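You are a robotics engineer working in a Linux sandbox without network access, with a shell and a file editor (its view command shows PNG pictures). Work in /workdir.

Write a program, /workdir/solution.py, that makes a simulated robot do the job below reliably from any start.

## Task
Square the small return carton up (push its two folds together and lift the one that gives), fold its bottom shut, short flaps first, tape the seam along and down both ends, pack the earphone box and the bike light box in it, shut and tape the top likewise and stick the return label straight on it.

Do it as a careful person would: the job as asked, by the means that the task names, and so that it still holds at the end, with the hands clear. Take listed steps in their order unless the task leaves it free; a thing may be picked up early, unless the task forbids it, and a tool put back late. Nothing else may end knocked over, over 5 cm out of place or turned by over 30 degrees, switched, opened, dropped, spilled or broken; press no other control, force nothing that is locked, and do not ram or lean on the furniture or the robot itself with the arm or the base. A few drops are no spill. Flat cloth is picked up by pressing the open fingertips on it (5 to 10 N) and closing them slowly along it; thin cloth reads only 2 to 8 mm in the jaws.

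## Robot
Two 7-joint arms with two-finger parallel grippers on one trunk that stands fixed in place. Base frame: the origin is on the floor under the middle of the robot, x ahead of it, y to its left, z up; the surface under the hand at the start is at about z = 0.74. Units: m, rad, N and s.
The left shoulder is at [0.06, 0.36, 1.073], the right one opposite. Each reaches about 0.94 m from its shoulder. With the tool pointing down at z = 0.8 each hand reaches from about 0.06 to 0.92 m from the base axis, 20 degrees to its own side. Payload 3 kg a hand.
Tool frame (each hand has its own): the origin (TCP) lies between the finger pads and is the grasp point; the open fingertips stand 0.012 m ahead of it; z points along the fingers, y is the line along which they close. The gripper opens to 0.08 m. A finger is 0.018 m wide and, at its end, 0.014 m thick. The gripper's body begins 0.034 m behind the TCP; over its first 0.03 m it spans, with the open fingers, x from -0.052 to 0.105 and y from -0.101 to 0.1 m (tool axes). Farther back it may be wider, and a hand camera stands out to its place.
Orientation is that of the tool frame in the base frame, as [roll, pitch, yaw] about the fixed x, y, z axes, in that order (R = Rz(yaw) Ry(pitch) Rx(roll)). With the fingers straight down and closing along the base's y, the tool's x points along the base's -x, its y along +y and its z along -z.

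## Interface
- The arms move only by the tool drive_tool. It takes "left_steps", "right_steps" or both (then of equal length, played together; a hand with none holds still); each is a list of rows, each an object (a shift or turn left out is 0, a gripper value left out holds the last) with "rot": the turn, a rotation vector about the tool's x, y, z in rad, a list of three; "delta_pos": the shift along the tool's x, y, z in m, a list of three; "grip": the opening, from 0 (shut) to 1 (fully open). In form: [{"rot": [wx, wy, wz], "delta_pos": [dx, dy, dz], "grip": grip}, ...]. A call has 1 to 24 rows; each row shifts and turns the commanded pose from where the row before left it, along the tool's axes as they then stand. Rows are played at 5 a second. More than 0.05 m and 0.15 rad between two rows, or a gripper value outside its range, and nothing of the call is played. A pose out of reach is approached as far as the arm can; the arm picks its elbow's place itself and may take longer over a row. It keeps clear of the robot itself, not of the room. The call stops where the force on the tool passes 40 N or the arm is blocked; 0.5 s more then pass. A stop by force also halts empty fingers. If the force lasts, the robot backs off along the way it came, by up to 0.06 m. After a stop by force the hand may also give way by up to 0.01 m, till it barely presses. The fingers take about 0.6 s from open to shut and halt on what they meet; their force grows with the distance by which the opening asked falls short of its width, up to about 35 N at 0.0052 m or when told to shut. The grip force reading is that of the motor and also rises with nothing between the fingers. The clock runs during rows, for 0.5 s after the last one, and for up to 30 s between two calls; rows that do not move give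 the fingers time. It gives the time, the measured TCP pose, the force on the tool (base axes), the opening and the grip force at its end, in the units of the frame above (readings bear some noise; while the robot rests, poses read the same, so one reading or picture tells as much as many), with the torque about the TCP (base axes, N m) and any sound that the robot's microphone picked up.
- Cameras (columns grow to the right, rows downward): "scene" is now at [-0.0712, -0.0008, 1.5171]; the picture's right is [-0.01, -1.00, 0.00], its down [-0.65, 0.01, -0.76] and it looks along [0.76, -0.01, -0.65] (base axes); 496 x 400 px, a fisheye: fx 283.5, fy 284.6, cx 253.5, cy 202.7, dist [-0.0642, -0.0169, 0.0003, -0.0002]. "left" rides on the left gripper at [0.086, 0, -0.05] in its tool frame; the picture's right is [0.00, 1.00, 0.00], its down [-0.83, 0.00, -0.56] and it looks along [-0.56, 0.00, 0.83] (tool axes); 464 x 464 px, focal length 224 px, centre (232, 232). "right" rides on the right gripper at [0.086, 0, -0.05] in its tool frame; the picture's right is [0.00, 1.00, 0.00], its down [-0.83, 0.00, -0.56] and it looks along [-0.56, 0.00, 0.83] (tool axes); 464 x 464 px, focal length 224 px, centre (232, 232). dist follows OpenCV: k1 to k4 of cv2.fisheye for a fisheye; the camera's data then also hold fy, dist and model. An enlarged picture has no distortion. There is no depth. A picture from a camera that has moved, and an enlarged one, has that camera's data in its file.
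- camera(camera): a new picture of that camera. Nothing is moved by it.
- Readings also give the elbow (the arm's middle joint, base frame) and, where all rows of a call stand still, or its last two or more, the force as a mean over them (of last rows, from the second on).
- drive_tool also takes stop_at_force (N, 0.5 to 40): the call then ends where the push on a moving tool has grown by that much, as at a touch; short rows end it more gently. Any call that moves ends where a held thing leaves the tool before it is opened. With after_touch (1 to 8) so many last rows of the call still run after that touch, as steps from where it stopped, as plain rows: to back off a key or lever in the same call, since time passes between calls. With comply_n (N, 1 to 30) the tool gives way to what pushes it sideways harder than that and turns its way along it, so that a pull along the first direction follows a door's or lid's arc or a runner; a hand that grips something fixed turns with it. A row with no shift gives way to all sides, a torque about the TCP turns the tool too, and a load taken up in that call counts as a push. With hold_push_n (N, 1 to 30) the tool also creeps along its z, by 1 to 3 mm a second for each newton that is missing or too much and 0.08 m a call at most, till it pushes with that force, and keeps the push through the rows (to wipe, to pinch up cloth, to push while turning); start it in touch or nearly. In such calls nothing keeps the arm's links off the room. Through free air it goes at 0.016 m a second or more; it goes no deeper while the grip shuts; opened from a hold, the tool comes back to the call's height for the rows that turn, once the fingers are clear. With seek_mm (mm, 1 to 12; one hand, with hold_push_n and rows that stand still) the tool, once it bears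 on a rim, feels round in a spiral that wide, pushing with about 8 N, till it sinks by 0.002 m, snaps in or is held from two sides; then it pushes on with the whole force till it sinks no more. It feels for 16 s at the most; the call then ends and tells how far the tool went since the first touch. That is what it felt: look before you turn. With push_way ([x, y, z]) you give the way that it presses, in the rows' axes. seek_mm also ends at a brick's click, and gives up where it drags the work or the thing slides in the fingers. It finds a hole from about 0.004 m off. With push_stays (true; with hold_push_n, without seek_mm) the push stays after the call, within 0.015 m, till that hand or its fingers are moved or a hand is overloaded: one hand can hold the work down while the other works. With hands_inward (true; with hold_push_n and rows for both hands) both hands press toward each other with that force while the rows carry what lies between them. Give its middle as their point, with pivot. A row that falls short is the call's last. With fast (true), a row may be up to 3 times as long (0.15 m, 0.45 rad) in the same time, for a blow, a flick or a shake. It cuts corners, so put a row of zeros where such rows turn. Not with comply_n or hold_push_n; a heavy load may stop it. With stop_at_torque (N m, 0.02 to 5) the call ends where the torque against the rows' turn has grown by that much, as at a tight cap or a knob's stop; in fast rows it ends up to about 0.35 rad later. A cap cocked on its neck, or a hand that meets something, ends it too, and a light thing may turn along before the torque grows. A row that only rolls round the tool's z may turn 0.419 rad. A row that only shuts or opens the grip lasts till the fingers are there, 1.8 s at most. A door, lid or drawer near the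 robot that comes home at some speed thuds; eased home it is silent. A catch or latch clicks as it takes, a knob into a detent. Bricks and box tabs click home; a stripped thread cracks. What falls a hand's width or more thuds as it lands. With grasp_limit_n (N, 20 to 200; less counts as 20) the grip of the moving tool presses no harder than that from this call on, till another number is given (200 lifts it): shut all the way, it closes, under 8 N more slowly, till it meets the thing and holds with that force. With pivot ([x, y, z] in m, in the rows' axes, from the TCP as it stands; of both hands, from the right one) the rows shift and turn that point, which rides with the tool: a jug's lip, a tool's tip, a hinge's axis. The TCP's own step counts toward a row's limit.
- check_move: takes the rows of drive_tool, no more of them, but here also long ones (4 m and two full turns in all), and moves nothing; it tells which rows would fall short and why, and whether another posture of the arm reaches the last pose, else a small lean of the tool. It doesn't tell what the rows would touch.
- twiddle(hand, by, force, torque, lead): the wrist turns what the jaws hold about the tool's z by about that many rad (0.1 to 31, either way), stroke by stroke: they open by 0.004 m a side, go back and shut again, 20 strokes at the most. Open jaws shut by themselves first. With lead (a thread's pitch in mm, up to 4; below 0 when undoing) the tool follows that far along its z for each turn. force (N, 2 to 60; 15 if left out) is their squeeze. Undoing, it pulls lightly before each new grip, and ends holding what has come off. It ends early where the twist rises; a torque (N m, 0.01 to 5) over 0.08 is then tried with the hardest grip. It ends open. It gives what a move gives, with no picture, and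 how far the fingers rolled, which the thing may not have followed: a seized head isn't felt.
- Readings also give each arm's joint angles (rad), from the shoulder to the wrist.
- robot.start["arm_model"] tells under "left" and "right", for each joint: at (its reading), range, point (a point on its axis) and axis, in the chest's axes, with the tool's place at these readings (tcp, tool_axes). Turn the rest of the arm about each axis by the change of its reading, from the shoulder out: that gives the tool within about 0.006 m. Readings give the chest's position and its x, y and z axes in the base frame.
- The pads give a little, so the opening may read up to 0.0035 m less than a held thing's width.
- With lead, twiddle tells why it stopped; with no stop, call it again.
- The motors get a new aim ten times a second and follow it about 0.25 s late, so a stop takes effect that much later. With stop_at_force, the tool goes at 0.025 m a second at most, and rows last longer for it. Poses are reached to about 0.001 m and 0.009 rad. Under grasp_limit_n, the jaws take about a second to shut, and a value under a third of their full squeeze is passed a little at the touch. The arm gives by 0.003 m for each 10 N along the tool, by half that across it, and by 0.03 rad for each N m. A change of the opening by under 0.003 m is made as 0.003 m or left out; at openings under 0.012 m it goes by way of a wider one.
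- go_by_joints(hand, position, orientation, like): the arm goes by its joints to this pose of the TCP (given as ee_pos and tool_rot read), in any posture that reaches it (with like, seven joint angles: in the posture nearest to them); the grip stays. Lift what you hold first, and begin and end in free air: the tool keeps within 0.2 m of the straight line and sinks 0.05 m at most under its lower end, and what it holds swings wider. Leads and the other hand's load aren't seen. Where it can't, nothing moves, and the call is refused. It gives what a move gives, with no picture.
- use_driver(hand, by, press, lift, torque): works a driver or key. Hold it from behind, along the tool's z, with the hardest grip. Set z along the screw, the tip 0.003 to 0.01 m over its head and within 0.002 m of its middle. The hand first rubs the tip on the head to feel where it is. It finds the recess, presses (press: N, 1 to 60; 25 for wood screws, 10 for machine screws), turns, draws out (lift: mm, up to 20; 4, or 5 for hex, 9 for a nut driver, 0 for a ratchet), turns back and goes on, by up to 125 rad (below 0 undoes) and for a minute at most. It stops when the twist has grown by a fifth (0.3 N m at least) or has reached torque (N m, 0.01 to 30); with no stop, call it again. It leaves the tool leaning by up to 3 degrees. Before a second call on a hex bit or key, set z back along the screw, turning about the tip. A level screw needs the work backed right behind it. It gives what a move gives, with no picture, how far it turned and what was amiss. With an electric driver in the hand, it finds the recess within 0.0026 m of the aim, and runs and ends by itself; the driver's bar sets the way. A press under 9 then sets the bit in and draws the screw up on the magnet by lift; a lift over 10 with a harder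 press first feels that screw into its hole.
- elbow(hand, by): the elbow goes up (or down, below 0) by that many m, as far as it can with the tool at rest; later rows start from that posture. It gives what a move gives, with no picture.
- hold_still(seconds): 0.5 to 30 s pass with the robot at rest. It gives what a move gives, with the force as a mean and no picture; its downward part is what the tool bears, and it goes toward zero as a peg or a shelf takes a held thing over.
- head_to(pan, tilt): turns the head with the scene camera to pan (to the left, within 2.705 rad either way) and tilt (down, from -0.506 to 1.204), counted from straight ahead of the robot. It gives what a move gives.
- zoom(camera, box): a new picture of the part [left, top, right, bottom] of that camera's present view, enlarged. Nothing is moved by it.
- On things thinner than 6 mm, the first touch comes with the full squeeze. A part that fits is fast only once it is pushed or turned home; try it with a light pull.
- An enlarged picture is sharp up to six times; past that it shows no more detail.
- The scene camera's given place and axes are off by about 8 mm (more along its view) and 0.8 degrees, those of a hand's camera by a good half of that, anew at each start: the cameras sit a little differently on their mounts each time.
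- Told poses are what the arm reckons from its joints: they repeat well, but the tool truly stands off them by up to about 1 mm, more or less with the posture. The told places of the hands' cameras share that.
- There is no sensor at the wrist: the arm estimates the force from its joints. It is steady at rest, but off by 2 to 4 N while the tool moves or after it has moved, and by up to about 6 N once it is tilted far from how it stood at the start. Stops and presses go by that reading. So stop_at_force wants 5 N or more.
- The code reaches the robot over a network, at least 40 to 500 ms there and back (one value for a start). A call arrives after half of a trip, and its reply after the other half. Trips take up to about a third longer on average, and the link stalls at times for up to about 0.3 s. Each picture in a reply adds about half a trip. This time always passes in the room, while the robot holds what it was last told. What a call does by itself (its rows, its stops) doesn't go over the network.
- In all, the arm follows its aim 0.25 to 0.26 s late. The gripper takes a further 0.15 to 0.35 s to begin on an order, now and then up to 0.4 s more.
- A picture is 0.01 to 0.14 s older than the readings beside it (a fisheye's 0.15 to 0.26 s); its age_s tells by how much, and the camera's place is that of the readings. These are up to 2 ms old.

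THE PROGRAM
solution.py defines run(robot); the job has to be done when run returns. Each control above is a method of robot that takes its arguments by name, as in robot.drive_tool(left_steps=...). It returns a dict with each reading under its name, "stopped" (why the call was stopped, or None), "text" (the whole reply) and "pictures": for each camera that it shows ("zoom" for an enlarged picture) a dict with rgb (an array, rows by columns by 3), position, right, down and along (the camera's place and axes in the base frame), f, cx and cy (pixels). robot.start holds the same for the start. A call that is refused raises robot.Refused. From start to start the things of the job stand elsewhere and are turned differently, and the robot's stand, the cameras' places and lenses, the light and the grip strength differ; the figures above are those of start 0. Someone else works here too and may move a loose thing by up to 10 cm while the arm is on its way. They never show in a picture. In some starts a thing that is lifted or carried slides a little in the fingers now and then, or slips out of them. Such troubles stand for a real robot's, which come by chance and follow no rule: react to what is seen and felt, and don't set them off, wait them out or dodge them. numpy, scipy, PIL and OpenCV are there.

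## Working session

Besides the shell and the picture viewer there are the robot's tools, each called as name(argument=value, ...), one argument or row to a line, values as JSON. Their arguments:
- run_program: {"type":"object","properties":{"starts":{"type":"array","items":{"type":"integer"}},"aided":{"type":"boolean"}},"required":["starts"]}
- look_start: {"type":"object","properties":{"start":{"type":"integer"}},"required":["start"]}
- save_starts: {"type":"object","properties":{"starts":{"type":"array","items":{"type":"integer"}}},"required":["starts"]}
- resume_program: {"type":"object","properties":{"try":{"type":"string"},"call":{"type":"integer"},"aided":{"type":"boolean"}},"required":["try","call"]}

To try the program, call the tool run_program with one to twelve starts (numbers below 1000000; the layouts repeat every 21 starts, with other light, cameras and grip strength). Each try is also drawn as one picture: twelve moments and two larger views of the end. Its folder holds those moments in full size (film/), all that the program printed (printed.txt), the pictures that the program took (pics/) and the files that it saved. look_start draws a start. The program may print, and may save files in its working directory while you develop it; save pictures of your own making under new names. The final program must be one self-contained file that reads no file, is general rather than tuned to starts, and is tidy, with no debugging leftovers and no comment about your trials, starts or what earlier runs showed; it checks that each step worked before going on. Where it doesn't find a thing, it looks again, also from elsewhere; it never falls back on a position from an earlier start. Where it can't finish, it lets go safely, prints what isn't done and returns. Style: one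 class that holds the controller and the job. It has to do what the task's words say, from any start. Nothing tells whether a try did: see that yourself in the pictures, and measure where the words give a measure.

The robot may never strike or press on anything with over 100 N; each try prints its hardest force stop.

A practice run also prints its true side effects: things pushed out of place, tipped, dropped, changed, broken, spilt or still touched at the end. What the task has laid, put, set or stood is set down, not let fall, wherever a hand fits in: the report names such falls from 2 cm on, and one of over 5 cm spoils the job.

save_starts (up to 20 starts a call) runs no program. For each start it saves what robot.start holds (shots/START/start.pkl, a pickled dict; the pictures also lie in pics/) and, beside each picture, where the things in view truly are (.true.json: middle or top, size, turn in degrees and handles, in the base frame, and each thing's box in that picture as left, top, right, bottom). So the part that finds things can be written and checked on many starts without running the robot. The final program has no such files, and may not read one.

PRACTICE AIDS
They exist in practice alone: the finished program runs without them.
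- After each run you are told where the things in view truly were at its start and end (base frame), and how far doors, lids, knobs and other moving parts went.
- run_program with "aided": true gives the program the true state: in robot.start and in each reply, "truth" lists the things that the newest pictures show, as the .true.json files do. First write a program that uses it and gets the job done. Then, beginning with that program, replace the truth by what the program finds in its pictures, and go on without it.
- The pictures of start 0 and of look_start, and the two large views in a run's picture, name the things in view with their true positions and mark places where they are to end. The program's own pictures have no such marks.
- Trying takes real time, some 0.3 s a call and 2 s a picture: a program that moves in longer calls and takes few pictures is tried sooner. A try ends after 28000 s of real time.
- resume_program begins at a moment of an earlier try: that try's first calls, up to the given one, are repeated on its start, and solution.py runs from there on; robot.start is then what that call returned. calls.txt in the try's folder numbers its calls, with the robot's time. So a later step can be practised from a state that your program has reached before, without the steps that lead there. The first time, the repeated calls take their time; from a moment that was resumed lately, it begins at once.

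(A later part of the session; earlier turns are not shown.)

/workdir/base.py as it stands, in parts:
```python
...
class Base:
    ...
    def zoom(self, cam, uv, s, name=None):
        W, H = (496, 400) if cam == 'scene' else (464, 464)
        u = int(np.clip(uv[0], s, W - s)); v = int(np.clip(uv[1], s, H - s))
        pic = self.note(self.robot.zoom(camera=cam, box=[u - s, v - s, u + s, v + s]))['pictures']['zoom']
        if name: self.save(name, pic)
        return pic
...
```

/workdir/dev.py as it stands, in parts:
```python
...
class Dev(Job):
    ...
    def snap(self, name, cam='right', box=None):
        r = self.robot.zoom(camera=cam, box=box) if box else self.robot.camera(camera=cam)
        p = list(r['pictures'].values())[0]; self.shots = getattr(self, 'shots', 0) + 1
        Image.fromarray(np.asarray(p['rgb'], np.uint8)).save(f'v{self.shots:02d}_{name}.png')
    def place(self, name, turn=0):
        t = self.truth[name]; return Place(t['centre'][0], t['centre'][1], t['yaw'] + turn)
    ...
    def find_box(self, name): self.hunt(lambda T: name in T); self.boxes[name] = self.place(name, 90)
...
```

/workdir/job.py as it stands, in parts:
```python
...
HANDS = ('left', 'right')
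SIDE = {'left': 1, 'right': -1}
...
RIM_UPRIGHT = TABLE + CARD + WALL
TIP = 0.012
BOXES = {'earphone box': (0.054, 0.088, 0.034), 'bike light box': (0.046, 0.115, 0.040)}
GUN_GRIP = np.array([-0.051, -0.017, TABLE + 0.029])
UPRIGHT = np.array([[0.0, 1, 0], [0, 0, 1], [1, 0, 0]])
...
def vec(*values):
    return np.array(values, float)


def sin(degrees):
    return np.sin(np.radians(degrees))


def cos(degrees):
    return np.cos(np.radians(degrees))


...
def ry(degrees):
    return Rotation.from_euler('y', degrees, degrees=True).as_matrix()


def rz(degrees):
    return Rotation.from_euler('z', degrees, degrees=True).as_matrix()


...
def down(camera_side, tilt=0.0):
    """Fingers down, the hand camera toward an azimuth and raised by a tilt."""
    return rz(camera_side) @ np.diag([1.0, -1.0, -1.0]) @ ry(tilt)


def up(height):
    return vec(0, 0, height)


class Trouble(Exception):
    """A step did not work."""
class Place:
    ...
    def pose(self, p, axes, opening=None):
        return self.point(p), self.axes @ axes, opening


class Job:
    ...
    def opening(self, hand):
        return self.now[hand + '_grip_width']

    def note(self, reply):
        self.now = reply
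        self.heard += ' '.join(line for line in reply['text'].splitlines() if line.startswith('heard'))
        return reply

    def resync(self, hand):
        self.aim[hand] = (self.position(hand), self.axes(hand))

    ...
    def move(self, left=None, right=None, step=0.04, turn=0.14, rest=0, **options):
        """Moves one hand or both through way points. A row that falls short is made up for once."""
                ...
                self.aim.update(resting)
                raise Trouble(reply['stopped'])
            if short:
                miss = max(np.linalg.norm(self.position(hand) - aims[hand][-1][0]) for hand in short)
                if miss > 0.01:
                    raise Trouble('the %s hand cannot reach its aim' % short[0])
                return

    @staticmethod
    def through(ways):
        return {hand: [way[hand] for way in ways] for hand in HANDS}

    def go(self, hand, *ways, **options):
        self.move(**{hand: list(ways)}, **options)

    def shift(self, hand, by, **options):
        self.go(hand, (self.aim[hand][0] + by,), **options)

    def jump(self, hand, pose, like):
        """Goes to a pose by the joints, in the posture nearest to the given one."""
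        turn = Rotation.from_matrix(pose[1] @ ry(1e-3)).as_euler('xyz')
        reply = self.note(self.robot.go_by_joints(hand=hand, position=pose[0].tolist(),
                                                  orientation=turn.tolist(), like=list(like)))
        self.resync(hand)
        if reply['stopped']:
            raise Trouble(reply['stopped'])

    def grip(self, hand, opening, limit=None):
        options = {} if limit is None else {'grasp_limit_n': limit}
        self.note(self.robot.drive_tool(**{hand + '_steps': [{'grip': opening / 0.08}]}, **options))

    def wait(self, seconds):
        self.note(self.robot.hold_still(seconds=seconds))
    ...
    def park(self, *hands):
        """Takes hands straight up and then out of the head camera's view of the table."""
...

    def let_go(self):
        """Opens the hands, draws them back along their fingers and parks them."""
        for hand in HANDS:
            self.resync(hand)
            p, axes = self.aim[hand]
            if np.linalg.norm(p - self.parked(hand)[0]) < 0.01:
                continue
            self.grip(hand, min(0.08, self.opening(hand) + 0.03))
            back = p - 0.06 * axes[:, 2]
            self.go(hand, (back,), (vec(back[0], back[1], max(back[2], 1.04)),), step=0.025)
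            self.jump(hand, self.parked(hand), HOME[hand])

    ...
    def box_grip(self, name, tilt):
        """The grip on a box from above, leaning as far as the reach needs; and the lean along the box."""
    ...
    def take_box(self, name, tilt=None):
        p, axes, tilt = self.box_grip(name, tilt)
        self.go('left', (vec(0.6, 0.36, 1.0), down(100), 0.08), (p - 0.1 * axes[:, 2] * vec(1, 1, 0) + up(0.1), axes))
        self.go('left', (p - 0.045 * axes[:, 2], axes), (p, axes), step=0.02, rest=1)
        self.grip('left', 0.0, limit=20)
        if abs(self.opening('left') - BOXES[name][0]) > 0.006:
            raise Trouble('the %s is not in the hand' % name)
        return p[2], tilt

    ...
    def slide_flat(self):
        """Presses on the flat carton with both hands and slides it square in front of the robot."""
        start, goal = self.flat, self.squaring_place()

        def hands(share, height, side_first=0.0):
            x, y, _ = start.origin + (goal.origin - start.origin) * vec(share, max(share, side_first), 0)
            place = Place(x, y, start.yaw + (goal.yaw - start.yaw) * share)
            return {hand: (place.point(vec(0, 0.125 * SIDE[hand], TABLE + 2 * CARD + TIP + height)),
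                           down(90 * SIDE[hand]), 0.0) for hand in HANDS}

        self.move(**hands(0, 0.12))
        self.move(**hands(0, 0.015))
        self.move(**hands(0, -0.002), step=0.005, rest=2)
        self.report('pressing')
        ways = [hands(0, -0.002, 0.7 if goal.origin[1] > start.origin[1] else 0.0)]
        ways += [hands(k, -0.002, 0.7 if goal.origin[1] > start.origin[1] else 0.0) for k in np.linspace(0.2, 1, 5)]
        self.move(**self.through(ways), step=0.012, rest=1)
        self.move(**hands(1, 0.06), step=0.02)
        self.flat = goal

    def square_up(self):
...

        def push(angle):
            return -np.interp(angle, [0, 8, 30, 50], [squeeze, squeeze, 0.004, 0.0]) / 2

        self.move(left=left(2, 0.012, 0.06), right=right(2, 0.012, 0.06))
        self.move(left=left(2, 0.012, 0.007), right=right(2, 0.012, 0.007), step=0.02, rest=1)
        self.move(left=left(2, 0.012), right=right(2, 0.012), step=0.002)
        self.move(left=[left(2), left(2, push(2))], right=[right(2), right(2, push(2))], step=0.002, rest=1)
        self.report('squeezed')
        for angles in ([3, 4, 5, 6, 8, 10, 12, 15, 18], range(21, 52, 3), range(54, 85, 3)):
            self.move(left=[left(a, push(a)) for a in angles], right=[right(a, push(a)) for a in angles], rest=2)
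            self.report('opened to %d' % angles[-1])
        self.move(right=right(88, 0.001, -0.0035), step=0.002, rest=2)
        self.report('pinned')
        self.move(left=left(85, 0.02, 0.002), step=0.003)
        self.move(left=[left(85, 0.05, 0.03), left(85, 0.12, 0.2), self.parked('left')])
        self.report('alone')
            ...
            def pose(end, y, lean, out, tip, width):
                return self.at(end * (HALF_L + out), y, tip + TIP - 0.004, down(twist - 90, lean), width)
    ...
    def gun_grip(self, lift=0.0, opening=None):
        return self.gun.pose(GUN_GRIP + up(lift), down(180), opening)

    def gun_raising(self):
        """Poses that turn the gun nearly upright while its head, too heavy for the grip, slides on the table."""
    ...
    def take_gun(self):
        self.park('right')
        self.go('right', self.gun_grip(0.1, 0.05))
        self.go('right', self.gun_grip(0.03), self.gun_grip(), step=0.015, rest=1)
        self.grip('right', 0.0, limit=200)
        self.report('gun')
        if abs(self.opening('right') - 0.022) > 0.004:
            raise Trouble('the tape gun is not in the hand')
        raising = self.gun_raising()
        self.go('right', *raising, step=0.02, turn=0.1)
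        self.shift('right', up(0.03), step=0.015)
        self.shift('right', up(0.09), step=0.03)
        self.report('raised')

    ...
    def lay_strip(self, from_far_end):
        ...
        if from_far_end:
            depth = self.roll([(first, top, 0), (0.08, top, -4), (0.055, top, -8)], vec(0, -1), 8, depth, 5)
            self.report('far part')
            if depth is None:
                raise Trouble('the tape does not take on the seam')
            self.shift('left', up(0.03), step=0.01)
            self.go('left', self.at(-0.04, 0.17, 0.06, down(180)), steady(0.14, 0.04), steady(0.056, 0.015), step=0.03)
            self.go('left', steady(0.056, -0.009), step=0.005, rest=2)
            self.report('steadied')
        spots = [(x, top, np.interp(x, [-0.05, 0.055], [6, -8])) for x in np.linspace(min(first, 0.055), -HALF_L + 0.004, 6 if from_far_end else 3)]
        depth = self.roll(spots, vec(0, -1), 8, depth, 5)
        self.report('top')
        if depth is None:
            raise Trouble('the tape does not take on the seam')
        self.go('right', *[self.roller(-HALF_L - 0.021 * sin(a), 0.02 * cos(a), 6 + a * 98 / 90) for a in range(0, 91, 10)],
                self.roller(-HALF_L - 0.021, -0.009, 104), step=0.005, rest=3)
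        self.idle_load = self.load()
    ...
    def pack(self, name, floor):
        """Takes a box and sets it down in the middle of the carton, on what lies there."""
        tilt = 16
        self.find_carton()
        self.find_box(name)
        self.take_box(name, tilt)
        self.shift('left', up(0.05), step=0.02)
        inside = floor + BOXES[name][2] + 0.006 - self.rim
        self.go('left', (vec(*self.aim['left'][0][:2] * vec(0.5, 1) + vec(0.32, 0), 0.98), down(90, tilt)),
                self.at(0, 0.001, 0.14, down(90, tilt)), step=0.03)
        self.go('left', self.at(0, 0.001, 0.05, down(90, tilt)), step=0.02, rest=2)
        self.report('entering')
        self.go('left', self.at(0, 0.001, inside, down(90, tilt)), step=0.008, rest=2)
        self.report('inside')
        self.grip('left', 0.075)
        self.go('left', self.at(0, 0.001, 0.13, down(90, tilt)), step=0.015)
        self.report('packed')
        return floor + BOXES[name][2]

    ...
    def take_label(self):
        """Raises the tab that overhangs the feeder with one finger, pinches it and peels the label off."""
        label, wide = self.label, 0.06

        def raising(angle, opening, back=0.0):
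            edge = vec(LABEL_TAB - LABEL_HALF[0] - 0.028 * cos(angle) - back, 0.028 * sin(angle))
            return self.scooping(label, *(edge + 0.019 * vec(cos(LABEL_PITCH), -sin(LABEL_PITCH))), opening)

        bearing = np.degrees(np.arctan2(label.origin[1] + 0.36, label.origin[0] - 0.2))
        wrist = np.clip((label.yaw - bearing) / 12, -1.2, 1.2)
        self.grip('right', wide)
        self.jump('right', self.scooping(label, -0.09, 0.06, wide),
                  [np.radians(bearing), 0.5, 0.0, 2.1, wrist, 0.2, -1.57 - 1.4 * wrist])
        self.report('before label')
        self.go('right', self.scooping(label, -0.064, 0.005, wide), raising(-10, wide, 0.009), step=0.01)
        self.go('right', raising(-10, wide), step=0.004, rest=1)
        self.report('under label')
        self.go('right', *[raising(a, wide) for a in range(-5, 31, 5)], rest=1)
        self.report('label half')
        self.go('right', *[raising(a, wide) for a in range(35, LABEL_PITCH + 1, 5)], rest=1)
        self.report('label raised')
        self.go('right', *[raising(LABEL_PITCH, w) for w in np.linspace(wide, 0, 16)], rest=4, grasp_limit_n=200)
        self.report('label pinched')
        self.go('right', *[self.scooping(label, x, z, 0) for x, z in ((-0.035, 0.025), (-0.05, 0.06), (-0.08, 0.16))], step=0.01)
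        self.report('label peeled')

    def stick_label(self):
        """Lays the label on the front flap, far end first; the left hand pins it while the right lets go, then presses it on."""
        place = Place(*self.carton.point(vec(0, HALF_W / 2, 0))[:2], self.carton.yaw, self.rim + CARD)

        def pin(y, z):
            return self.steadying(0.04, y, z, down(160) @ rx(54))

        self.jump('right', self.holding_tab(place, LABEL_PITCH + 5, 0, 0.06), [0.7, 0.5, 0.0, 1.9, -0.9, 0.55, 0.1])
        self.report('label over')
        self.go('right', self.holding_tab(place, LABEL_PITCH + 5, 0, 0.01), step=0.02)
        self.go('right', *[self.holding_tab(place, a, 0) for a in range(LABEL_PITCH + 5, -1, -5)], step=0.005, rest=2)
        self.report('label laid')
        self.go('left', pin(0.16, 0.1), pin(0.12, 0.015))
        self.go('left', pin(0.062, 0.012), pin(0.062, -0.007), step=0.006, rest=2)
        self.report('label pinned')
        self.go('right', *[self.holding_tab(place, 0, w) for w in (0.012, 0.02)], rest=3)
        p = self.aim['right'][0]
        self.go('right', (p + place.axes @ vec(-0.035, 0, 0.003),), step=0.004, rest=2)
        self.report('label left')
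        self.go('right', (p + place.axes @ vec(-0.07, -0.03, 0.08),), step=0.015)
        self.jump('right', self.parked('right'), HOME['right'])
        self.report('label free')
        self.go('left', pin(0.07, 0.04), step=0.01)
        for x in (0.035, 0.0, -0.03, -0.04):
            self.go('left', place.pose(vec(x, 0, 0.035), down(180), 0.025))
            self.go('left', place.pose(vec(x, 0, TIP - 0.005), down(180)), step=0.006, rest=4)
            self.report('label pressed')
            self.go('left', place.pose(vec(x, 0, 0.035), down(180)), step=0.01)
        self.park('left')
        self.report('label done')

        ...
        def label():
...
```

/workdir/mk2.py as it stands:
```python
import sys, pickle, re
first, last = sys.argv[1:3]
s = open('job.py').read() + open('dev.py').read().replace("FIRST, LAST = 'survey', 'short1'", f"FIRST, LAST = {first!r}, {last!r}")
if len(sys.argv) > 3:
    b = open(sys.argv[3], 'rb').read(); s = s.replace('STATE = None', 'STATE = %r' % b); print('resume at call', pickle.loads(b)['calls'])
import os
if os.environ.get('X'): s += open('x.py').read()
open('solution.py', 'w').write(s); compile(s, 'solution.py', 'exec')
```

```bash
cd /workdir && cp job.py tmp/job_059.py && python3 - <<'E'
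s=open('job.py').read()
old=s[s.index("    def jump(self"):s.index("    def grip(self")]
new='''    def jump(self, hand, pose, like):
        """Goes to a pose by the joints, in the posture nearest to the given one."""
        turn = Rotation.from_matrix(pose[1] @ ry(1e-3)).as_euler('xyz')
        try:
            reply = self.note(self.robot.go_by_joints(hand=hand, position=pose[0].tolist(),
                                                      orientation=turn.tolist(), like=list(like)))
        except self.robot.Refused:
            return self.go(hand, pose[:2], step=0.03, turn=0.08)
        self.aim[hand] = pose[:2]
        if reply['stopped']:
            self.resync(hand)
            raise Trouble(reply['stopped'])

'''
s=s.replace(old,new)
s=s.replace("TIP = 0.012\n","TIP = 0.012\nCAMERA = np.array([0.086, 0.0, -0.05])\n")
s=s.replace('''    def let_go(self):''','''    @staticmethod
    def viewing(target, azimuth, distance, slant=42):
        """The pose of a hand whose camera sees a point from an azimuth, slanting from the vertical, clear of the fingers."""
        axes = down(azimuth, 26 - slant)
        return target + distance * rz(azimuth) @ vec(sin(slant), 0, cos(slant)) - axes @ CAMERA, axes, 0.08

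    def let_go(self):''')
open('job.py','w').write(s)
E
cat > x.py <<'E'

import json
class X(Dev):
    def keep(self, tag, cams, box=None):
        c = self.calls; ids = {}
        for cam in cams:
            r = self.robot.zoom(camera=cam, box=box) if box else self.robot.camera(camera=cam); ids[cam] = self.calls
        f = lambda p: p and [*map(float, p.origin), float(p.yaw)]
        rec = dict(tag=tag, ids=ids, zoom=bool(box), now={k: v for k, v in self.now.items() if k.split('_')[0] in HANDS}, rim=self.rim, long=self.long_flaps, front=self.front, carton=f(self.carton), flat=f(self.flat), gun=f(self.gun), label=f(self.label), boxes={k: f(v) for k, v in self.boxes.items()}, truth={k: t for k, t in self.truth.items() if t['call'] > c or 'flap' not in k and 'wall' not in k}, since=c)
        print(json.dumps(rec), file=open('looks.txt', 'a'), flush=True)
    def views(self, tag, place, z, both=True):
        for h in HANDS:
            p = self.aim[h][0]
            if p[2] < 1.05: self.go(h, (vec(p[0], p[1], 1.05),))
        self.park(*HANDS)
        self.keep(tag + ' scene', ['scene'], [175, 140, 335, 290])
        yaw = place.yaw if abs(place.yaw) < 60 and z > .75 else 0
        for az in (90, 130) if both else (130,):
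            self.move(**{h: self.viewing(vec(*place.origin[:2], z), yaw + SIDE[h] * az, 0.42 if z > .75 else .46, 42 if z > .75 else 34) for h in HANDS}, rest=2)
            self.keep(f'{tag} {az}', HANDS)
    def find_things(self):
        self.keep('park', ('scene',) + HANDS)
        for k, b in enumerate(([90, 160, 230, 300], [185, 160, 325, 300], [285, 160, 425, 300])): self.keep(f'survey {k}', ['scene'], b)
        super().find_things()
    def find_flat(self):
        super().find_flat(); self.views('flat', self.flat, .745); super().find_flat()
    def find_tube(self):
        self.views('tube', self.carton, .82); super().find_tube()
    def find_carton(self):
        super().find_carton(); self.views('carton ' + self.stepname, self.carton, self.rim - .04); super().find_carton()
    def take_box(self, name, tilt=None):
        p, axes, _ = self.box_grip(name, tilt)
        self.go('left', (vec(0.6, 0.36, 1.0), down(100), 0.08), (p - 0.1 * axes[:, 2] * vec(1, 1, 0) + up(0.1), axes), rest=2)
        self.keep('box ' + name, ['left'])
        self.find_box(name); p, axes, tilt = self.box_grip(name, tilt)
        self.go('left', (p - 0.045 * axes[:, 2], axes), rest=2); self.keep('boxnear ' + name, ['left'])
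        self.go('left', (p, axes), step=0.02, rest=1)
        self.grip('left', 0.0, limit=20)
        if abs(self.opening('left') - BOXES[name][0]) > 0.006:
            raise Trouble('the %s is not in the hand' % name)
        return p[2], tilt
    def take_gun(self):
        self.park('right')
        self.go('right', self.gun_grip(0.18, 0.08), rest=2); self.keep('gun high', ['right'])
        self.go('right', self.gun_grip(0.09, 0.08), rest=2); self.keep('gun low', ['right'])
        self.go('right', self.gun_grip(0.03, 0.05), self.gun_grip(), step=0.015, rest=1)
        self.grip('right', 0.0, limit=200)
        self.report('gun'); self.keep('gun gripped', ['right'])
        if abs(self.opening('right') - 0.022) > 0.004:
            raise Trouble('the tape gun is not in the hand')
        self.go('right', *self.gun_raising(), step=0.02, turn=0.1)
        self.shift('right', up(0.03), step=0.015)
        self.shift('right', up(0.09), step=0.03)
        self.report('raised')
    def take_label(self):
        self.park(*HANDS)
        self.go('right', self.label.pose(vec(-.03, -.02, .15), down(270), .08), rest=2); self.keep('label high', ['right'])
        super().take_label()
    def report(self, what, look=True):
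        if what in ('before label', 'label peeled', 'label over', 'over'): self.keep(what, ['right'])
        if what in ('packed', 'inside', 'entering'): self.keep(what, ['left'])
        if what in ('label laid', 'label pinned', 'label left', 'label free', 'label done'): self.snap(what.replace(' ', '_'), 'scene', [215, 165, 305, 255]); self.snap(what.replace(' ', '_'), 'left' if 'free' in what or 'pinned' in what else 'right')
        super().report(what, look and what.split()[0] not in ('opened', 'squeezed', 'pressing', 'pinned', 'alone', 'beside', 'rolled', 'swept', 'round', 'steadied', 'far', 'top', 'half', 'lifted'))
        if what == 'label done': self.views('done', self.carton, self.rim - .04)
    def steps(self):
        def named(n, f):
            def g(): self.stepname = n; f()
            return g
        return [(n, named(n, f)) for n, f in super().steps()]
def run(robot): X(robot).run()
E
X=1 python3 mk2.py survey label
```

```text
(no output)
```

run_program(
  starts=[0,2,4,6,13,16,18,9],
  aided=true,
)

```text
start 0: the program ran to its end; ended at 1050 s after 550 calls; force stops 0; side effects: rt label is still touched; picture: runs/060_start0/film.png
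truly, at the start (base frame, m): small return carton middle [0.683, 0.001, 0.742], turned -75.0 degrees; earphone box middle [0.651, 0.232, 0.757], turned 72.0 degrees; small return carton inside top [0.643, -0.01, 0.818], turned -75.0 degrees; bike light box middle [0.826, 0.199, 0.76], turned 5.0 degrees; return label middle [0.702, -0.516, 0.815], turned -107.0 degrees; small return carton back bottom flap middle [0.638, -0.166, 0.751], turned to 0.0 degrees (shut 90.0, open 0.0); small return carton left bottom flap middle [0.595, 0.014, 0.748], turned to 0.0 degrees (shut 90.0, open 0.0); small return carton left wall middle [0.674, 0.035, 0.748], turned to 2.0 degrees (shut 90.0, open 0.0); small return carton back wall middle [0.721, -0.144, 0.751], turned to 178.0 degrees (shut 90.0, open 0.0); red tape gun middle [0.729, -0.347, 0.769], turned -7.0 degrees; small return carton front bottom flap middle [0.6, -0.021, 0.742], turned to 0.0 degrees (shut 90.0, open 0.0); small return carton left top flap middle [0.754, 0.056, 0.748], turned to 0.0 degrees (shut 90.0, open 0.0); small return carton front top flap middle [0.767, 0.023, 0.742], turned to 0.0 degrees (shut 90.0, open 0.0); small return carton back top flap middle [0.805, -0.122, 0.751], turned to 0.0 degrees (shut 90.0, open 0.0)
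truly, at the end (base frame, m): small return carton middle [0.669, 0.07, 0.79], turned -23.0 degrees; return label middle [0.66, 0.031, 0.856], turned -113.0 degrees; small return carton front top flap middle [0.654, 0.035, 0.838], turned to 90.2 degrees (shut 90.0, open 0.0); small return carton left top flap middle [0.574, 0.029, 0.834], turned to 89.9 degrees (shut 90.0, open 0.0); small return carton back top flap middle [0.629, -0.038, 0.838], turned to 90.1 degrees (shut 90.0, open 0.0); small return carton left wall middle [0.539, 0.042, 0.79], turned to 87.8 degrees (shut 90.0, open 0.0); small return carton left bottom flap middle [0.574, 0.029, 0.745], turned to 89.7 degrees (shut 90.0, open 0.0); small return carton back wall middle [0.613, -0.073, 0.79], turned to 92.2 degrees (shut 90.0, open 0.0); small return carton back bottom flap middle [0.629, -0.038, 0.742], turned to 90.0 degrees (shut 90.0, open 0.0); small return carton right wall middle [0.744, -0.047, 0.79], turned to 87.8 degrees (shut 90.0, open 0.0); red tape gun middle [0.73, -0.345, 0.769], turned -7.0 degrees
truly, parts that move: small return carton back bottom flap turns from 90 (shut) to 0 (open) degrees: 0 at the start, -2.2 to 90.2 on the way, 90 at the end; small return carton left bottom flap turns from 90 (shut) to 0 (open) degrees: 0 at the start, 0 to 119.5 on the way, 89.7 at the end; small return carton left wall turns from 90 (shut) to 0 (open) degrees: 2 at the start, 2 to 135 on the way, 87.8 at the end; small return carton back wall turns from 90 (shut) to 0 (open) degrees: 178 at the start, 45 to 178 on the way, 92.2 at the end; small return carton front bottom flap turns from 90 (shut) to 0 (open) degrees: 0 at the start, -1.3 to 90.3 on the way, 90.1 at the end; small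 return carton left top flap turns from 90 (shut) to 0 (open) degrees: 0 at the start, -1.1 to 114.4 on the way, 89.9 at the end; small return carton front top flap turns from 90 (shut) to 0 (open) degrees: 0 at the start, -51.7 to 90.3 on the way, 90.2 at the end; small return carton back top flap turns from 90 (shut) to 0 (open) degrees: 0 at the start, -52.4 to 90.2 on the way, 90.1 at the end
FAILED in label Trouble('the left hand cannot reach its aim')

start 2: the program ran to its end; ended at 1001 s after 566 calls; force stops 0; side effects: rt label is still touched; picture: runs/060_start2/film.png
truly, at the start (base frame, m): small return carton middle [0.673, 0.07, 0.742], turned -75.0 degrees; earphone box middle [0.629, 0.406, 0.757], turned -59.0 degrees; small return carton inside top [0.632, 0.059, 0.818], turned -75.0 degrees; bike light box middle [0.731, 0.257, 0.76], turned -91.0 degrees; return label middle [0.729, -0.461, 0.815], turned -100.0 degrees; small return carton left wall middle [0.664, 0.104, 0.748], turned to 2.0 degrees (shut 90.0, open 0.0); small return carton back bottom flap middle [0.628, -0.097, 0.751], turned to 0.0 degrees (shut 90.0, open 0.0); small return carton left top flap middle [0.744, 0.125, 0.748], turned to 0.0 degrees (shut 90.0, open 0.0); small return carton left bottom flap middle [0.584, 0.082, 0.748], turned to 0.0 degrees (shut 90.0, open 0.0); small return carton front top flap middle [0.756, 0.092, 0.742], turned to 0.0 degrees (shut 90.0, open 0.0); small return carton front bottom flap middle [0.59, 0.047, 0.742], turned to 0.0 degrees (shut 90.0, open 0.0); small return carton back wall middle [0.712, -0.075, 0.751], turned to 178.0 degrees (shut 90.0, open 0.0); red tape gun middle [0.705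, -0.257, 0.769], turned 11.0 degrees; small return carton back top flap middle [0.795, -0.053, 0.751], turned to 0.0 degrees (shut 90.0, open 0.0)
truly, at the end (base frame, m): small return carton middle [0.666, 0.072, 0.79], turned -20.0 degrees; return label middle [0.659, 0.033, 0.856], turned -110.0 degrees; small return carton front top flap middle [0.652, 0.036, 0.838], turned to 90.1 degrees (shut 90.0, open 0.0); small return carton left top flap middle [0.573, 0.025, 0.834], turned to 89.8 degrees (shut 90.0, open 0.0); small return carton back top flap middle [0.631, -0.039, 0.838], turned to 90.0 degrees (shut 90.0, open 0.0); small return carton left wall middle [0.537, 0.037, 0.79], turned to 87.8 degrees (shut 90.0, open 0.0); small return carton back wall middle [0.618, -0.075, 0.79], turned to 92.2 degrees (shut 90.0, open 0.0); small return carton right wall middle [0.747, -0.04, 0.79], turned to 87.8 degrees (shut 90.0, open 0.0); red tape gun middle [0.706, -0.257, 0.769], turned 11.0 degrees; carton leaflet middle [1.083, -0.025, 0.873], turned -102.0 degrees
truly, parts that move: small return carton left wall turns from 90 (shut) to 0 (open) degrees: 2 at the start, 2 to 135 on the way, 87.8 at the end; small return carton back bottom flap turns from 90 (shut) to 0 (open) degrees: 0 at the start, -2.2 to 90.3 on the way, 90 at the end; small return carton left top flap turns from 90 (shut) to 0 (open) degrees: 0 at the start, -0.7 to 113.4 on the way, 89.8 at the end; small return carton left bottom flap turns from 90 (shut) to 0 (open) degrees: 0 at the start, -0.4 to 124.3 on the way, 89.7 at the end; small return carton front top flap turns from 90 (shut) to 0 (open) degrees: 0 at the start, -52.2 to 90.2 on the way, 90.1 at the end; small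 return carton front bottom flap turns from 90 (shut) to 0 (open) degrees: 0 at the start, -0.7 to 90.3 on the way, 90.1 at the end; small return carton back wall turns from 90 (shut) to 0 (open) degrees: 178 at the start, 45 to 178 on the way, 92.2 at the end; small return carton back top flap turns from 90 (shut) to 0 (open) degrees: 0 at the start, -51.9 to 90.1 on the way, 90 at the end
once more, because: stopped in row 1 (left hand): the held thing left the tool; the commanded pose is now the measured one
FAILED in label Trouble('the left hand cannot reach its aim')

start 4: the program ran to its end; ended at 1055 s after 676 calls; force stops 0; side effects: rt carton front top is still touched; picture: runs/060_start4/film.png
truly, at the start (base frame, m): small return carton middle [0.655, 0.216, 0.742], turned -69.0 degrees; earphone box middle [0.607, 0.414, 0.757], turned -32.0 degrees; small return carton inside top [0.615, 0.2, 0.818], turned -69.0 degrees; bike light box middle [0.798, 0.469, 0.76], turned -116.0 degrees; return label middle [0.718, -0.36, 0.815], turned -64.0 degrees; small return carton back bottom flap middle [0.629, 0.045, 0.751], turned to 0.0 degrees (shut 90.0, open 0.0); small return carton right bottom flap middle [0.646, 0.013, 0.744], turned to -0.0 degrees (shut 90.0, open 0.0); small return carton back wall middle [0.709, 0.076, 0.751], turned to 178.0 degrees (shut 90.0, open 0.0); red tape gun middle [0.738, -0.129, 0.769], turned -5.0 degrees; small return carton front bottom flap middle [0.574, 0.184, 0.742], turned to 0.0 degrees (shut 90.0, open 0.0); small return carton left bottom flap middle [0.565, 0.218, 0.748], turned to 0.0 degrees (shut 90.0, open 0.0); small return carton left wall middle [0.642, 0.248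, 0.748], turned to 2.0 degrees (shut 90.0, open 0.0); small return carton back top flap middle [0.79, 0.108, 0.751], turned to 0.0 degrees (shut 90.0, open 0.0); label feeder middle [0.748, -0.346, 0.777], turned -64.0 degrees; small return carton left top flap middle [0.719, 0.278, 0.748], turned to 0.0 degrees (shut 90.0, open 0.0)
truly, at the end (base frame, m): small return carton middle [0.642, 0.169, 0.79], turned -26.0 degrees; return label middle [0.718, -0.36, 0.815], turned -64.0 degrees; small return carton front top flap middle [0.625, 0.135, 0.838], turned to 90.0 degrees (shut 90.0, open 0.0); small return carton front bottom flap middle [0.625, 0.135, 0.742], turned to 90.0 degrees (shut 90.0, open 0.0); red tape gun middle [0.658, -0.102, 0.769], turned -10.0 degrees; small return carton right wall middle [0.711, 0.05, 0.79], turned to 88.2 degrees (shut 90.0, open 0.0); small return carton back top flap middle [0.595, 0.064, 0.838], turned to 90.2 degrees (shut 90.0, open 0.0); small return carton back wall middle [0.578, 0.03, 0.79], turned to 91.8 degrees (shut 90.0, open 0.0); small return carton left top flap middle [0.545, 0.133, 0.834], turned to 89.9 degrees (shut 90.0, open 0.0); small return carton left bottom flap middle [0.545, 0.133, 0.745], turned to 89.7 degrees (shut 90.0, open 0.0); small return carton left wall middle [0.51, 0.149, 0.79], turned to 88.2 degrees (shut 90.0, open 0.0); label feeder middle [0.748, -0.346, 0.777], turned -64.0 degrees; carton leaflet middle [1.02, 0.094, 0.873], turned -91.0 degrees
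truly, parts that move: small return carton back bottom flap turns from 90 (shut) to 0 (open) degrees: 0 at the start, -5.3 to 90.2 on the way, 90 at the end; small return carton right bottom flap turns from 90 (shut) to 0 (open) degrees: -0 at the start, -0.1 to 117.5 on the way, 89.7 at the end; small return carton back wall turns from 90 (shut) to 0 (open) degrees: 178 at the start, 45 to 178 on the way, 91.8 at the end; small return carton front bottom flap turns from 90 (shut) to 0 (open) degrees: 0 at the start, -4.2 to 90.3 on the way, 90 at the end; small return carton left bottom flap turns from 90 (shut) to 0 (open) degrees: 0 at the start, -0.3 to 120.7 on the way, 89.7 at the end; small return carton left wall turns from 90 (shut) to 0 (open) degrees: 2 at the start, 2 to 135 on the way, 88.2 at the end; small return carton back top flap turns from 90 (shut) to 0 (open) degrees: 0 at the start, -52 to 90.3 on the way, 90.2 at the end; small return carton left top flap turns from 90 (shut) to 0 (open) degrees: 0 at the start, 0 to 114.9 on the way, 89.9 at the end
once more, because: stopped in row 2 (left hand): the held thing left the tool; the commanded pose is now the measured one
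once more, because: stopped in row 13 (left hand): the held thing left the tool; the commanded pose is now the measured one
FAILED in tape2 Trouble('stopped in row 10 (right hand): the held thing left the tool; the commanded pose is now the measured one')

start 6: the program ran to its end; ended at 1096 s after 659 calls; force stops 0; side effects: rt gun is still touched; picture: runs/060_start6/film.png
truly, at the start (base frame, m): small return carton middle [0.665, 0.09, 0.742], turned -88.0 degrees; earphone box middle [0.635, 0.386, 0.757], turned -146.0 degrees; small return carton inside top [0.623, 0.089, 0.818], turned -88.0 degrees; bike light box middle [0.781, 0.327, 0.76], turned 105.0 degrees; return label middle [0.628, -0.476, 0.815], turned -55.0 degrees; small return carton back bottom flap middle [0.584, -0.062, 0.751], turned to 0.0 degrees (shut 90.0, open 0.0); red tape gun middle [0.715, -0.246, 0.769], turned 9.0 degrees; small return carton back wall middle [0.67, -0.06, 0.751], turned to 178.0 degrees (shut 90.0, open 0.0); small return carton left bottom flap middle [0.582, 0.123, 0.748], turned to 0.0 degrees (shut 90.0, open 0.0); small return carton back top flap middle [0.756, -0.057, 0.751], turned to 0.0 degrees (shut 90.0, open 0.0); small return carton left wall middle [0.664, 0.125, 0.748], turned to 2.0 degrees (shut 90.0, open 0.0); small return carton front bottom flap middle [0.579, 0.087, 0.742], turned to 0.0 degrees (shut 90.0, open 0.0); label feeder middle [0.655, -0.457, 0.777], turned -55.0 degrees; small return carton left top flap middle [0.747, 0.128, 0.748], turned to 0.0 degrees (shut 90.0, open 0.0); small return carton front top flap middle [0.752, 0.093, 0.742], turned to 0.0 degrees (shut 90.0, open 0.0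)
truly, at the end (base frame, m): small return carton middle [0.659, 0.071, 0.79], turned -27.0 degrees; return label middle [0.628, -0.476, 0.815], turned -55.0 degrees; red tape gun middle [0.576, -0.048, 1.048], turned -108.0 degrees; small return carton back top flap middle [0.612, -0.035, 0.838], turned to 90.0 degrees (shut 90.0, open 0.0); small return carton left top flap middle [0.562, 0.036, 0.834], turned to 89.7 degrees (shut 90.0, open 0.0); small return carton front top flap middle [0.642, 0.037, 0.838], turned to 90.1 degrees (shut 90.0, open 0.0); small return carton right top flap middle [0.692, -0.033, 0.834], turned to 89.7 degrees (shut 90.0, open 0.0); small return carton back wall middle [0.595, -0.069, 0.79], turned to 92.2 degrees (shut 90.0, open 0.0); small return carton left wall middle [0.527, 0.052, 0.79], turned to 87.8 degrees (shut 90.0, open 0.0); small return carton right wall middle [0.727, -0.049, 0.79], turned to 87.8 degrees (shut 90.0, open 0.0); small return carton left bottom flap middle [0.562, 0.036, 0.746], turned to 89.7 degrees (shut 90.0, open 0.0)
truly, parts that move: small return carton back bottom flap turns from 90 (shut) to 0 (open) degrees: 0 at the start, -2.1 to 90.3 on the way, 90.1 at the end; small return carton back wall turns from 90 (shut) to 0 (open) degrees: 178 at the start, 45 to 178 on the way, 92.2 at the end; small return carton left bottom flap turns from 90 (shut) to 0 (open) degrees: 0 at the start, -0.2 to 122.2 on the way, 89.7 at the end; small return carton back top flap turns from 90 (shut) to 0 (open) degrees: 0 at the start, -52 to 90.3 on the way, 90 at the end; small return carton left wall turns from 90 (shut) to 0 (open) degrees: 2 at the start, 2 to 135 on the way, 87.8 at the end; small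 return carton front bottom flap turns from 90 (shut) to 0 (open) degrees: 0 at the start, 0 to 90.3 on the way, 90 at the end; small return carton left top flap turns from 90 (shut) to 0 (open) degrees: 0 at the start, -0.4 to 120.4 on the way, 89.7 at the end; small return carton front top flap turns from 90 (shut) to 0 (open) degrees: 0 at the start, -52.5 to 90.2 on the way, 90.1 at the end
FAILED in tape2 Trouble('stopped in row 5 (right hand): the arm was blocked (forearm on something outside); the commanded pose is now the measured one')

start 13: the program ran to its end; ended at 429 s after 258 calls; force stops 1, the hardest at 40 N; side effects: rt gun is still touched; picture: runs/060_start13/film.png
truly, at the start (base frame, m): earphone box middle [0.706, 0.36, 0.757], turned -84.0 degrees; small return carton inside top [0.644, 0.176, 0.818], turned -95.0 degrees; bike light box middle [0.847, 0.348, 0.76], turned 47.0 degrees; return label middle [0.693, -0.391, 0.815], turned -73.0 degrees; small return carton right wall middle [0.67, -0.013, 0.744], turned to 2.0 degrees (shut 90.0, open 0.0); small return carton right bottom flap middle [0.588, -0.005, 0.744], turned to -0.0 degrees (shut 90.0, open 0.0); small return carton back wall middle [0.673, 0.023, 0.751], turned to 178.0 degrees (shut 90.0, open 0.0); small return carton back bottom flap middle [0.587, 0.03, 0.751], turned to 0.0 degrees (shut 90.0, open 0.0); small return carton back top flap middle [0.759, 0.015, 0.751], turned to 0.0 degrees (shut 90.0, open 0.0); label feeder middle [0.725, -0.381, 0.777], turned -73.0 degrees; red tape gun middle [0.878, -0.22, 0.769], turned 1.0 degrees; small return carton left bottom flap middle [0.607, 0.214, 0.748], turned to 0.0 degrees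 (shut 90.0, open 0.0); small return carton front bottom flap middle [0.6, 0.179, 0.742], turned to 0.0 degrees (shut 90.0, open 0.0); small return carton left wall middle [0.689, 0.207, 0.748], turned to 2.0 degrees (shut 90.0, open 0.0); small return carton front top flap middle [0.772, 0.165, 0.742], turned to 0.0 degrees (shut 90.0, open 0.0)
truly, at the end (base frame, m): small return carton middle [0.66, 0.077, 0.864], turned 162.0 degrees; earphone box middle [0.631, 0.445, 0.757], turned 0.0 degrees; small return carton inside top [0.637, 0.004, 0.906], turned 162.0 degrees; bike light box middle [0.759, 0.446, 0.76], turned 0.0 degrees; return label middle [0.693, -0.391, 0.815], turned -72.0 degrees; red tape gun middle [0.834, -0.211, 0.781], turned -3.0 degrees; label feeder middle [0.724, -0.381, 0.777], turned -72.0 degrees; small return carton left top flap middle [0.741, -0.03, 0.782], turned to 0.0 degrees (shut 90.0, open 0.0); small return carton left wall middle [0.741, -0.03, 0.864], turned to 88.2 degrees (shut 90.0, open 0.0); small return carton back top flap middle [0.609, -0.068, 0.778], turned to 0.7 degrees (shut 90.0, open 0.0); small return carton back wall middle [0.609, -0.068, 0.864], turned to 91.8 degrees (shut 90.0, open 0.0); small return carton left bottom flap middle [0.705, -0.017, 0.908], turned to 90.0 degrees (shut 90.0, open 0.0); small return carton back bottom flap middle [0.621, -0.032, 0.912], turned to 90.2 degrees (shut 90.0, open 0.0); small return carton front bottom flap middle [0.649, 0.041, 0.912], turned to 90.3 degrees (shut 90.0, open 0.0); small return carton front top flap middle [0.66, 0.076, 0.778], turned to 2.0 degrees (shut 90.0, open 0.0); small return carton right bottom flap middle [0.564, 0.026, 0.908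], turned to 90.0 degrees (shut 90.0, open 0.0)
truly, parts that move: small return carton right wall turns from 90 (shut) to 0 (open) degrees: 2 at the start, 2 to 135 on the way, 88.2 at the end; small return carton right bottom flap turns from 90 (shut) to 0 (open) degrees: -0 at the start, -0.2 to 113.1 on the way, 90 at the end; small return carton back wall turns from 90 (shut) to 0 (open) degrees: 178 at the start, 45 to 178 on the way, 91.8 at the end; small return carton back bottom flap turns from 90 (shut) to 0 (open) degrees: 0 at the start, -2.2 to 90.3 on the way, 90.2 at the end; small return carton back top flap turns from 90 (shut) to 0 (open) degrees: 0 at the start, -0.3 to 0.9 on the way, 0.7 at the end; small return carton left bottom flap turns from 90 (shut) to 0 (open) degrees: 0 at the start, 0 to 122.3 on the way, 90 at the end; small return carton front bottom flap turns from 90 (shut) to 0 (open) degrees: 0 at the start, 0 to 90.3 on the way, 90.3 at the end; small return carton left wall turns from 90 (shut) to 0 (open) degrees: 2 at the start, 2 to 135 on the way, 88.2 at the end
FAILED in tape1 Trouble('stopped in row 12 (right hand): the force on the tool passed its limit at 40 N (the readings are from after the stop); the commanded pose is now the measured one')

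start 16: the program ran to its end; ended at 1317 s after 678 calls; force stops 0; side effects: rt label is still touched; picture: runs/060_start16/film.png
truly, at the start (base frame, m): small return carton middle [0.658, 0.023, 0.742], turned -71.0 degrees; earphone box middle [0.874, 0.115, 0.757], turned 29.0 degrees; small return carton inside top [0.618, 0.01, 0.818], turned -71.0 degrees; bike light box middle [0.725, 0.267, 0.76], turned 105.0 degrees; return label middle [0.627, -0.506, 0.815], turned -86.0 degrees; small return carton back bottom flap middle [0.624, -0.146, 0.751], turned to 0.0 degrees (shut 90.0, open 0.0); red tape gun middle [0.752, -0.32, 0.769], turned -4.0 degrees; small return carton back wall middle [0.706, -0.119, 0.751], turned to 178.0 degrees (shut 90.0, open 0.0); label feeder middle [0.66, -0.503, 0.777], turned -86.0 degrees; small return carton front bottom flap middle [0.576, -0.005, 0.742], turned to 0.0 degrees (shut 90.0, open 0.0); small return carton back top flap middle [0.788, -0.091, 0.751], turned to 0.0 degrees (shut 90.0, open 0.0); small return carton left bottom flap middle [0.568, 0.03, 0.748], turned to 0.0 degrees (shut 90.0, open 0.0); small return carton left top flap middle [0.724, 0.083, 0.748], turned to 0.0 degrees (shut 90.0, open 0.0); small return carton left wall middle [0.646, 0.057, 0.748], turned to 2.0 degrees (shut 90.0, open 0.0)
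truly, at the end (base frame, m): small return carton middle [0.677, 0.071, 0.79], turned -29.0 degrees; return label middle [0.663, 0.033, 0.856], turned -120.0 degrees; small return carton front top flap middle [0.658, 0.038, 0.838], turned to 90.0 degrees (shut 90.0, open 0.0); small return carton left top flap middle [0.578, 0.041, 0.834], turned to 89.7 degrees (shut 90.0, open 0.0); small return carton back top flap middle [0.625, -0.032, 0.838], turned to 90.0 degrees (shut 90.0, open 0.0); small return carton left wall middle [0.544, 0.058, 0.79], turned to 87.8 degrees (shut 90.0, open 0.0); small return carton back wall middle [0.606, -0.065, 0.79], turned to 92.2 degrees (shut 90.0, open 0.0); small return carton right wall middle [0.739, -0.052, 0.79], turned to 87.8 degrees (shut 90.0, open 0.0); red tape gun middle [0.755, -0.318, 0.769], turned -4.0 degrees
truly, parts that move: small return carton back bottom flap turns from 90 (shut) to 0 (open) degrees: 0 at the start, -2.2 to 90.3 on the way, 90 at the end; small return carton back wall turns from 90 (shut) to 0 (open) degrees: 178 at the start, 45 to 178 on the way, 92.2 at the end; small return carton front bottom flap turns from 90 (shut) to 0 (open) degrees: 0 at the start, -0.7 to 90.3 on the way, 90 at the end; small return carton back top flap turns from 90 (shut) to 0 (open) degrees: 0 at the start, -52.5 to 90.2 on the way, 90 at the end; small return carton left bottom flap turns from 90 (shut) to 0 (open) degrees: 0 at the start, 0 to 122.6 on the way, 89.7 at the end; small return carton left top flap turns from 90 (shut) to 0 (open) degrees: 0 at the start, -1.4 to 113 on the way, 89.7 at the end; small return carton left wall turns from 90 (shut) to 0 (open) degrees: 2 at the start, 2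 to 135 on the way, 87.8 at the end; small return carton front top flap turns from 90 (shut) to 0 (open) degrees: 0 at the start, -53 to 90.3 on the way, 90 at the end
FAILED in label Trouble('the left hand cannot reach its aim')

start 18: the program ran to its end; ended at 306 s after 207 calls; force stops 1, the hardest at 65 N; side effects: rt carton back bottom is still touched; rt carton front bottom is still touched; picture: runs/060_start18/film.png
truly, at the start (base frame, m): earphone box middle [0.728, 0.218, 0.757], turned -105.0 degrees; small return carton inside top [0.68, 0.041, 0.818], turned -103.0 degrees; bike light box middle [0.814, 0.446, 0.76], turned -121.0 degrees; return label middle [0.693, -0.46, 0.815], turned -100.0 degrees; small return carton right bottom flap middle [0.601, -0.131, 0.744], turned to -0.0 degrees (shut 90.0, open 0.0); red tape gun middle [0.792, -0.294, 0.769], turned 5.0 degrees; small return carton back wall middle [0.689, -0.115, 0.751], turned to 178.0 degrees (shut 90.0, open 0.0); small return carton back bottom flap middle [0.605, -0.096, 0.751], turned to 0.0 degrees (shut 90.0, open 0.0); label feeder middle [0.726, -0.466, 0.777], turned -100.0 degrees; small return carton back top flap middle [0.773, -0.133, 0.751], turned to 0.0 degrees (shut 90.0, open 0.0); small return carton left bottom flap middle [0.649, 0.084, 0.748], turned to 0.0 degrees (shut 90.0, open 0.0); small return carton front bottom flap middle [0.637, 0.051, 0.742], turned to 0.0 degrees (shut 90.0, open 0.0); small return carton left wall middle [0.729, 0.066, 0.748], turned to 2.0 degrees (shut 90.0, open 0.0); small return carton left top flap middle [0.81, 0.048, 0.748], turned to 0.0 degrees (shut 90.0, open 0.0)
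truly, at the end (base frame, m): small return carton middle [0.666, 0.069, 0.864], turned 163.0 degrees; earphone box middle [0.629, 0.446, 0.757], turned 0.0 degrees; small return carton inside top [0.644, -0.004, 0.906], turned 163.0 degrees; bike light box middle [0.759, 0.444, 0.76], turned -180.0 degrees; return label middle [0.693, -0.46, 0.815], turned -100.0 degrees; small return carton right bottom flap middle [0.57, 0.016, 0.909], turned to 89.5 degrees (shut 90.0, open 0.0); small return carton back bottom flap middle [0.627, -0.04, 0.917], turned to 83.0 degrees (shut 90.0, open 0.0); small return carton front bottom flap middle [0.655, 0.033, 0.917], turned to 82.4 degrees (shut 90.0, open 0.0); red tape gun middle [0.792, -0.294, 0.769], turned 5.0 degrees; small return carton right wall middle [0.534, 0.028, 0.864], turned to 87.5 degrees (shut 90.0, open 0.0); small return carton back wall middle [0.616, -0.076, 0.864], turned to 92.5 degrees (shut 90.0, open 0.0); small return carton left bottom flap middle [0.712, -0.023, 0.909], turned to 89.5 degrees (shut 90.0, open 0.0); label feeder middle [0.726, -0.466, 0.777], turned -100.0 degrees; small return carton right top flap middle [0.534, 0.029, 0.782], turned to 0.0 degrees (shut 90.0, open 0.0); small return carton back top flap middle [0.616, -0.076, 0.778], turned to 0.4 degrees (shut 90.0, open 0.0); small return carton front top flap middle [0.666, 0.068, 0.778], turned to 1.5 degrees (shut 90.0, open 0.0)
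truly, parts that move: small return carton right bottom flap turns from 90 (shut) to 0 (open) degrees: -0 at the start, -0.2 to 119.9 on the way, 89.5 at the end; small return carton back wall turns from 90 (shut) to 0 (open) degrees: 178 at the start, 45 to 178 on the way, 92.5 at the end; small return carton back bottom flap turns from 90 (shut) to 0 (open) degrees: 0 at the start, -5 to 90 on the way, 83 at the end; small return carton back top flap turns from 90 (shut) to 0 (open) degrees: 0 at the start, -0.1 to 0.7 on the way, 0.4 at the end; small return carton left bottom flap turns from 90 (shut) to 0 (open) degrees: 0 at the start, 0 to 118.9 on the way, 89.5 at the end; small return carton front bottom flap turns from 90 (shut) to 0 (open) degrees: 0 at the start, -4.7 to 90 on the way, 82.4 at the end; small return carton left wall turns from 90 (shut) to 0 (open) degrees: 2 at the start, 2 to 135 on the way, 87.5 at the end; small return carton left top flap turns from 90 (shut) to 0 (open) degrees: 0 at the start, 0 to 0 on the way, -0 at the end
FAILED in tape1 Trouble('stopped in row 7 (right hand): the force on the tool passed its limit at 65 N (the readings are from after the stop); the commanded pose is now the measured one')

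start 9: the program ran to its end; ended at 844 s after 517 calls; force stops 0; side effects: rt carton is still touched; rt carton front top is still touched; rt gun is still touched; picture: runs/060_start9/film.png
truly, at the start (base frame, m): small return carton middle [0.695, 0.055, 0.742], turned -90.0 degrees; earphone box middle [0.585, 0.317, 0.757], turned 111.0 degrees; small return carton inside top [0.653, 0.055, 0.818], turned -90.0 degrees; bike light box middle [0.826, 0.333, 0.76], turned -40.0 degrees; return label middle [0.738, -0.475, 0.815], turned -90.0 degrees; small return carton back bottom flap middle [0.609, -0.095, 0.751], turned to 0.0 degrees (shut 90.0, open 0.0); red tape gun middle [0.719, -0.312, 0.769], turned 0.0 degrees; small return carton back wall middle [0.695, -0.095, 0.751], turned to 178.0 degrees (shut 90.0, open 0.0); small return carton left bottom flap middle [0.613, 0.09, 0.748], turned to 0.0 degrees (shut 90.0, open 0.0); small return carton left wall middle [0.695, 0.09, 0.748], turned to 2.0 degrees (shut 90.0, open 0.0); small return carton back top flap middle [0.781, -0.095, 0.751], turned to 0.0 degrees (shut 90.0, open 0.0); small return carton front bottom flap middle [0.609, 0.055, 0.742], turned to 0.0 degrees (shut 90.0, open 0.0); small return carton left top flap middle [0.777, 0.09, 0.748], turned to 0.0 degrees (shut 90.0, open 0.0); label feeder middle [0.771, -0.475, 0.777], turned -90.0 degrees; small return carton front top flap middle [0.781, 0.055, 0.742], turned to 0.0 degrees (shut 90.0, open 0.0)
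truly, at the end (base frame, m): small return carton middle [0.62, 0.146, 0.79], turned -39.0 degrees; small return carton inside top [0.572, 0.086, 0.748], turned -39.0 degrees; bike light box middle [0.575, 0.084, 0.797], turned -38.0 degrees; return label middle [0.738, -0.475, 0.815], turned -90.0 degrees; small return carton right wall middle [0.662, 0.014, 0.79], turned to 87.8 degrees (shut 90.0, open 0.0); small return carton right top flap middle [0.631, 0.037, 0.834], turned to 90.0 degrees (shut 90.0, open 0.0); red tape gun middle [0.716, -0.022, 0.909], turned -126.0 degrees; small return carton right bottom flap middle [0.631, 0.037, 0.745], turned to 89.7 degrees (shut 90.0, open 0.0); small return carton front top flap middle [0.597, 0.116, 0.838], turned to 90.3 degrees (shut 90.0, open 0.0); small return carton back top flap middle [0.548, 0.046, 0.861], turned to 52.2 degrees (shut 90.0, open 0.0); small return carton back bottom flap middle [0.553, 0.052, 0.742], turned to 90.0 degrees (shut 90.0, open 0.0); small return carton back wall middle [0.529, 0.022, 0.79], turned to 92.2 degrees (shut 90.0, open 0.0); small return carton left top flap middle [0.518, 0.131, 0.834], turned to 90.0 degrees (shut 90.0, open 0.0); small return carton left bottom flap middle [0.518, 0.131, 0.745], turned to 89.7 degrees (shut 90.0, open 0.0); small return carton left wall middle [0.487, 0.154, 0.79], turned to 87.8 degrees (shut 90.0, open 0.0); carton leaflet middle [1.099, -0.03, 0.873], turned -90.0 degrees
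truly, parts that move: small return carton back bottom flap turns from 90 (shut) to 0 (open) degrees: 0 at the start, -2.2 to 90.3 on the way, 90 at the end; small return carton back wall turns from 90 (shut) to 0 (open) degrees: 178 at the start, 45 to 178 on the way, 92.2 at the end; small return carton left bottom flap turns from 90 (shut) to 0 (open) degrees: 0 at the start, 0 to 121.3 on the way, 89.7 at the end; small return carton left wall turns from 90 (shut) to 0 (open) degrees: 2 at the start, 2 to 135 on the way, 87.8 at the end; small return carton back top flap turns from 90 (shut) to 0 (open) degrees: 0 at the start, -52.4 to 89.7 on the way, 52.2 at the end; small return carton front bottom flap turns from 90 (shut) to 0 (open) degrees: 0 at the start, -1.1 to 90.3 on the way, 90.1 at the end; small return carton left top flap turns from 90 (shut) to 0 (open) degrees: 0 at the start, -0.6 to 112.2 on the way, 90 at the end; small return carton front top flap turns from 90 (shut) to 0 (open) degrees: 0 at the start, -52 to 90.3 on the way, 90.3 at the end
FAILED in tape2 Trouble('the tape does not take on the seam')
```

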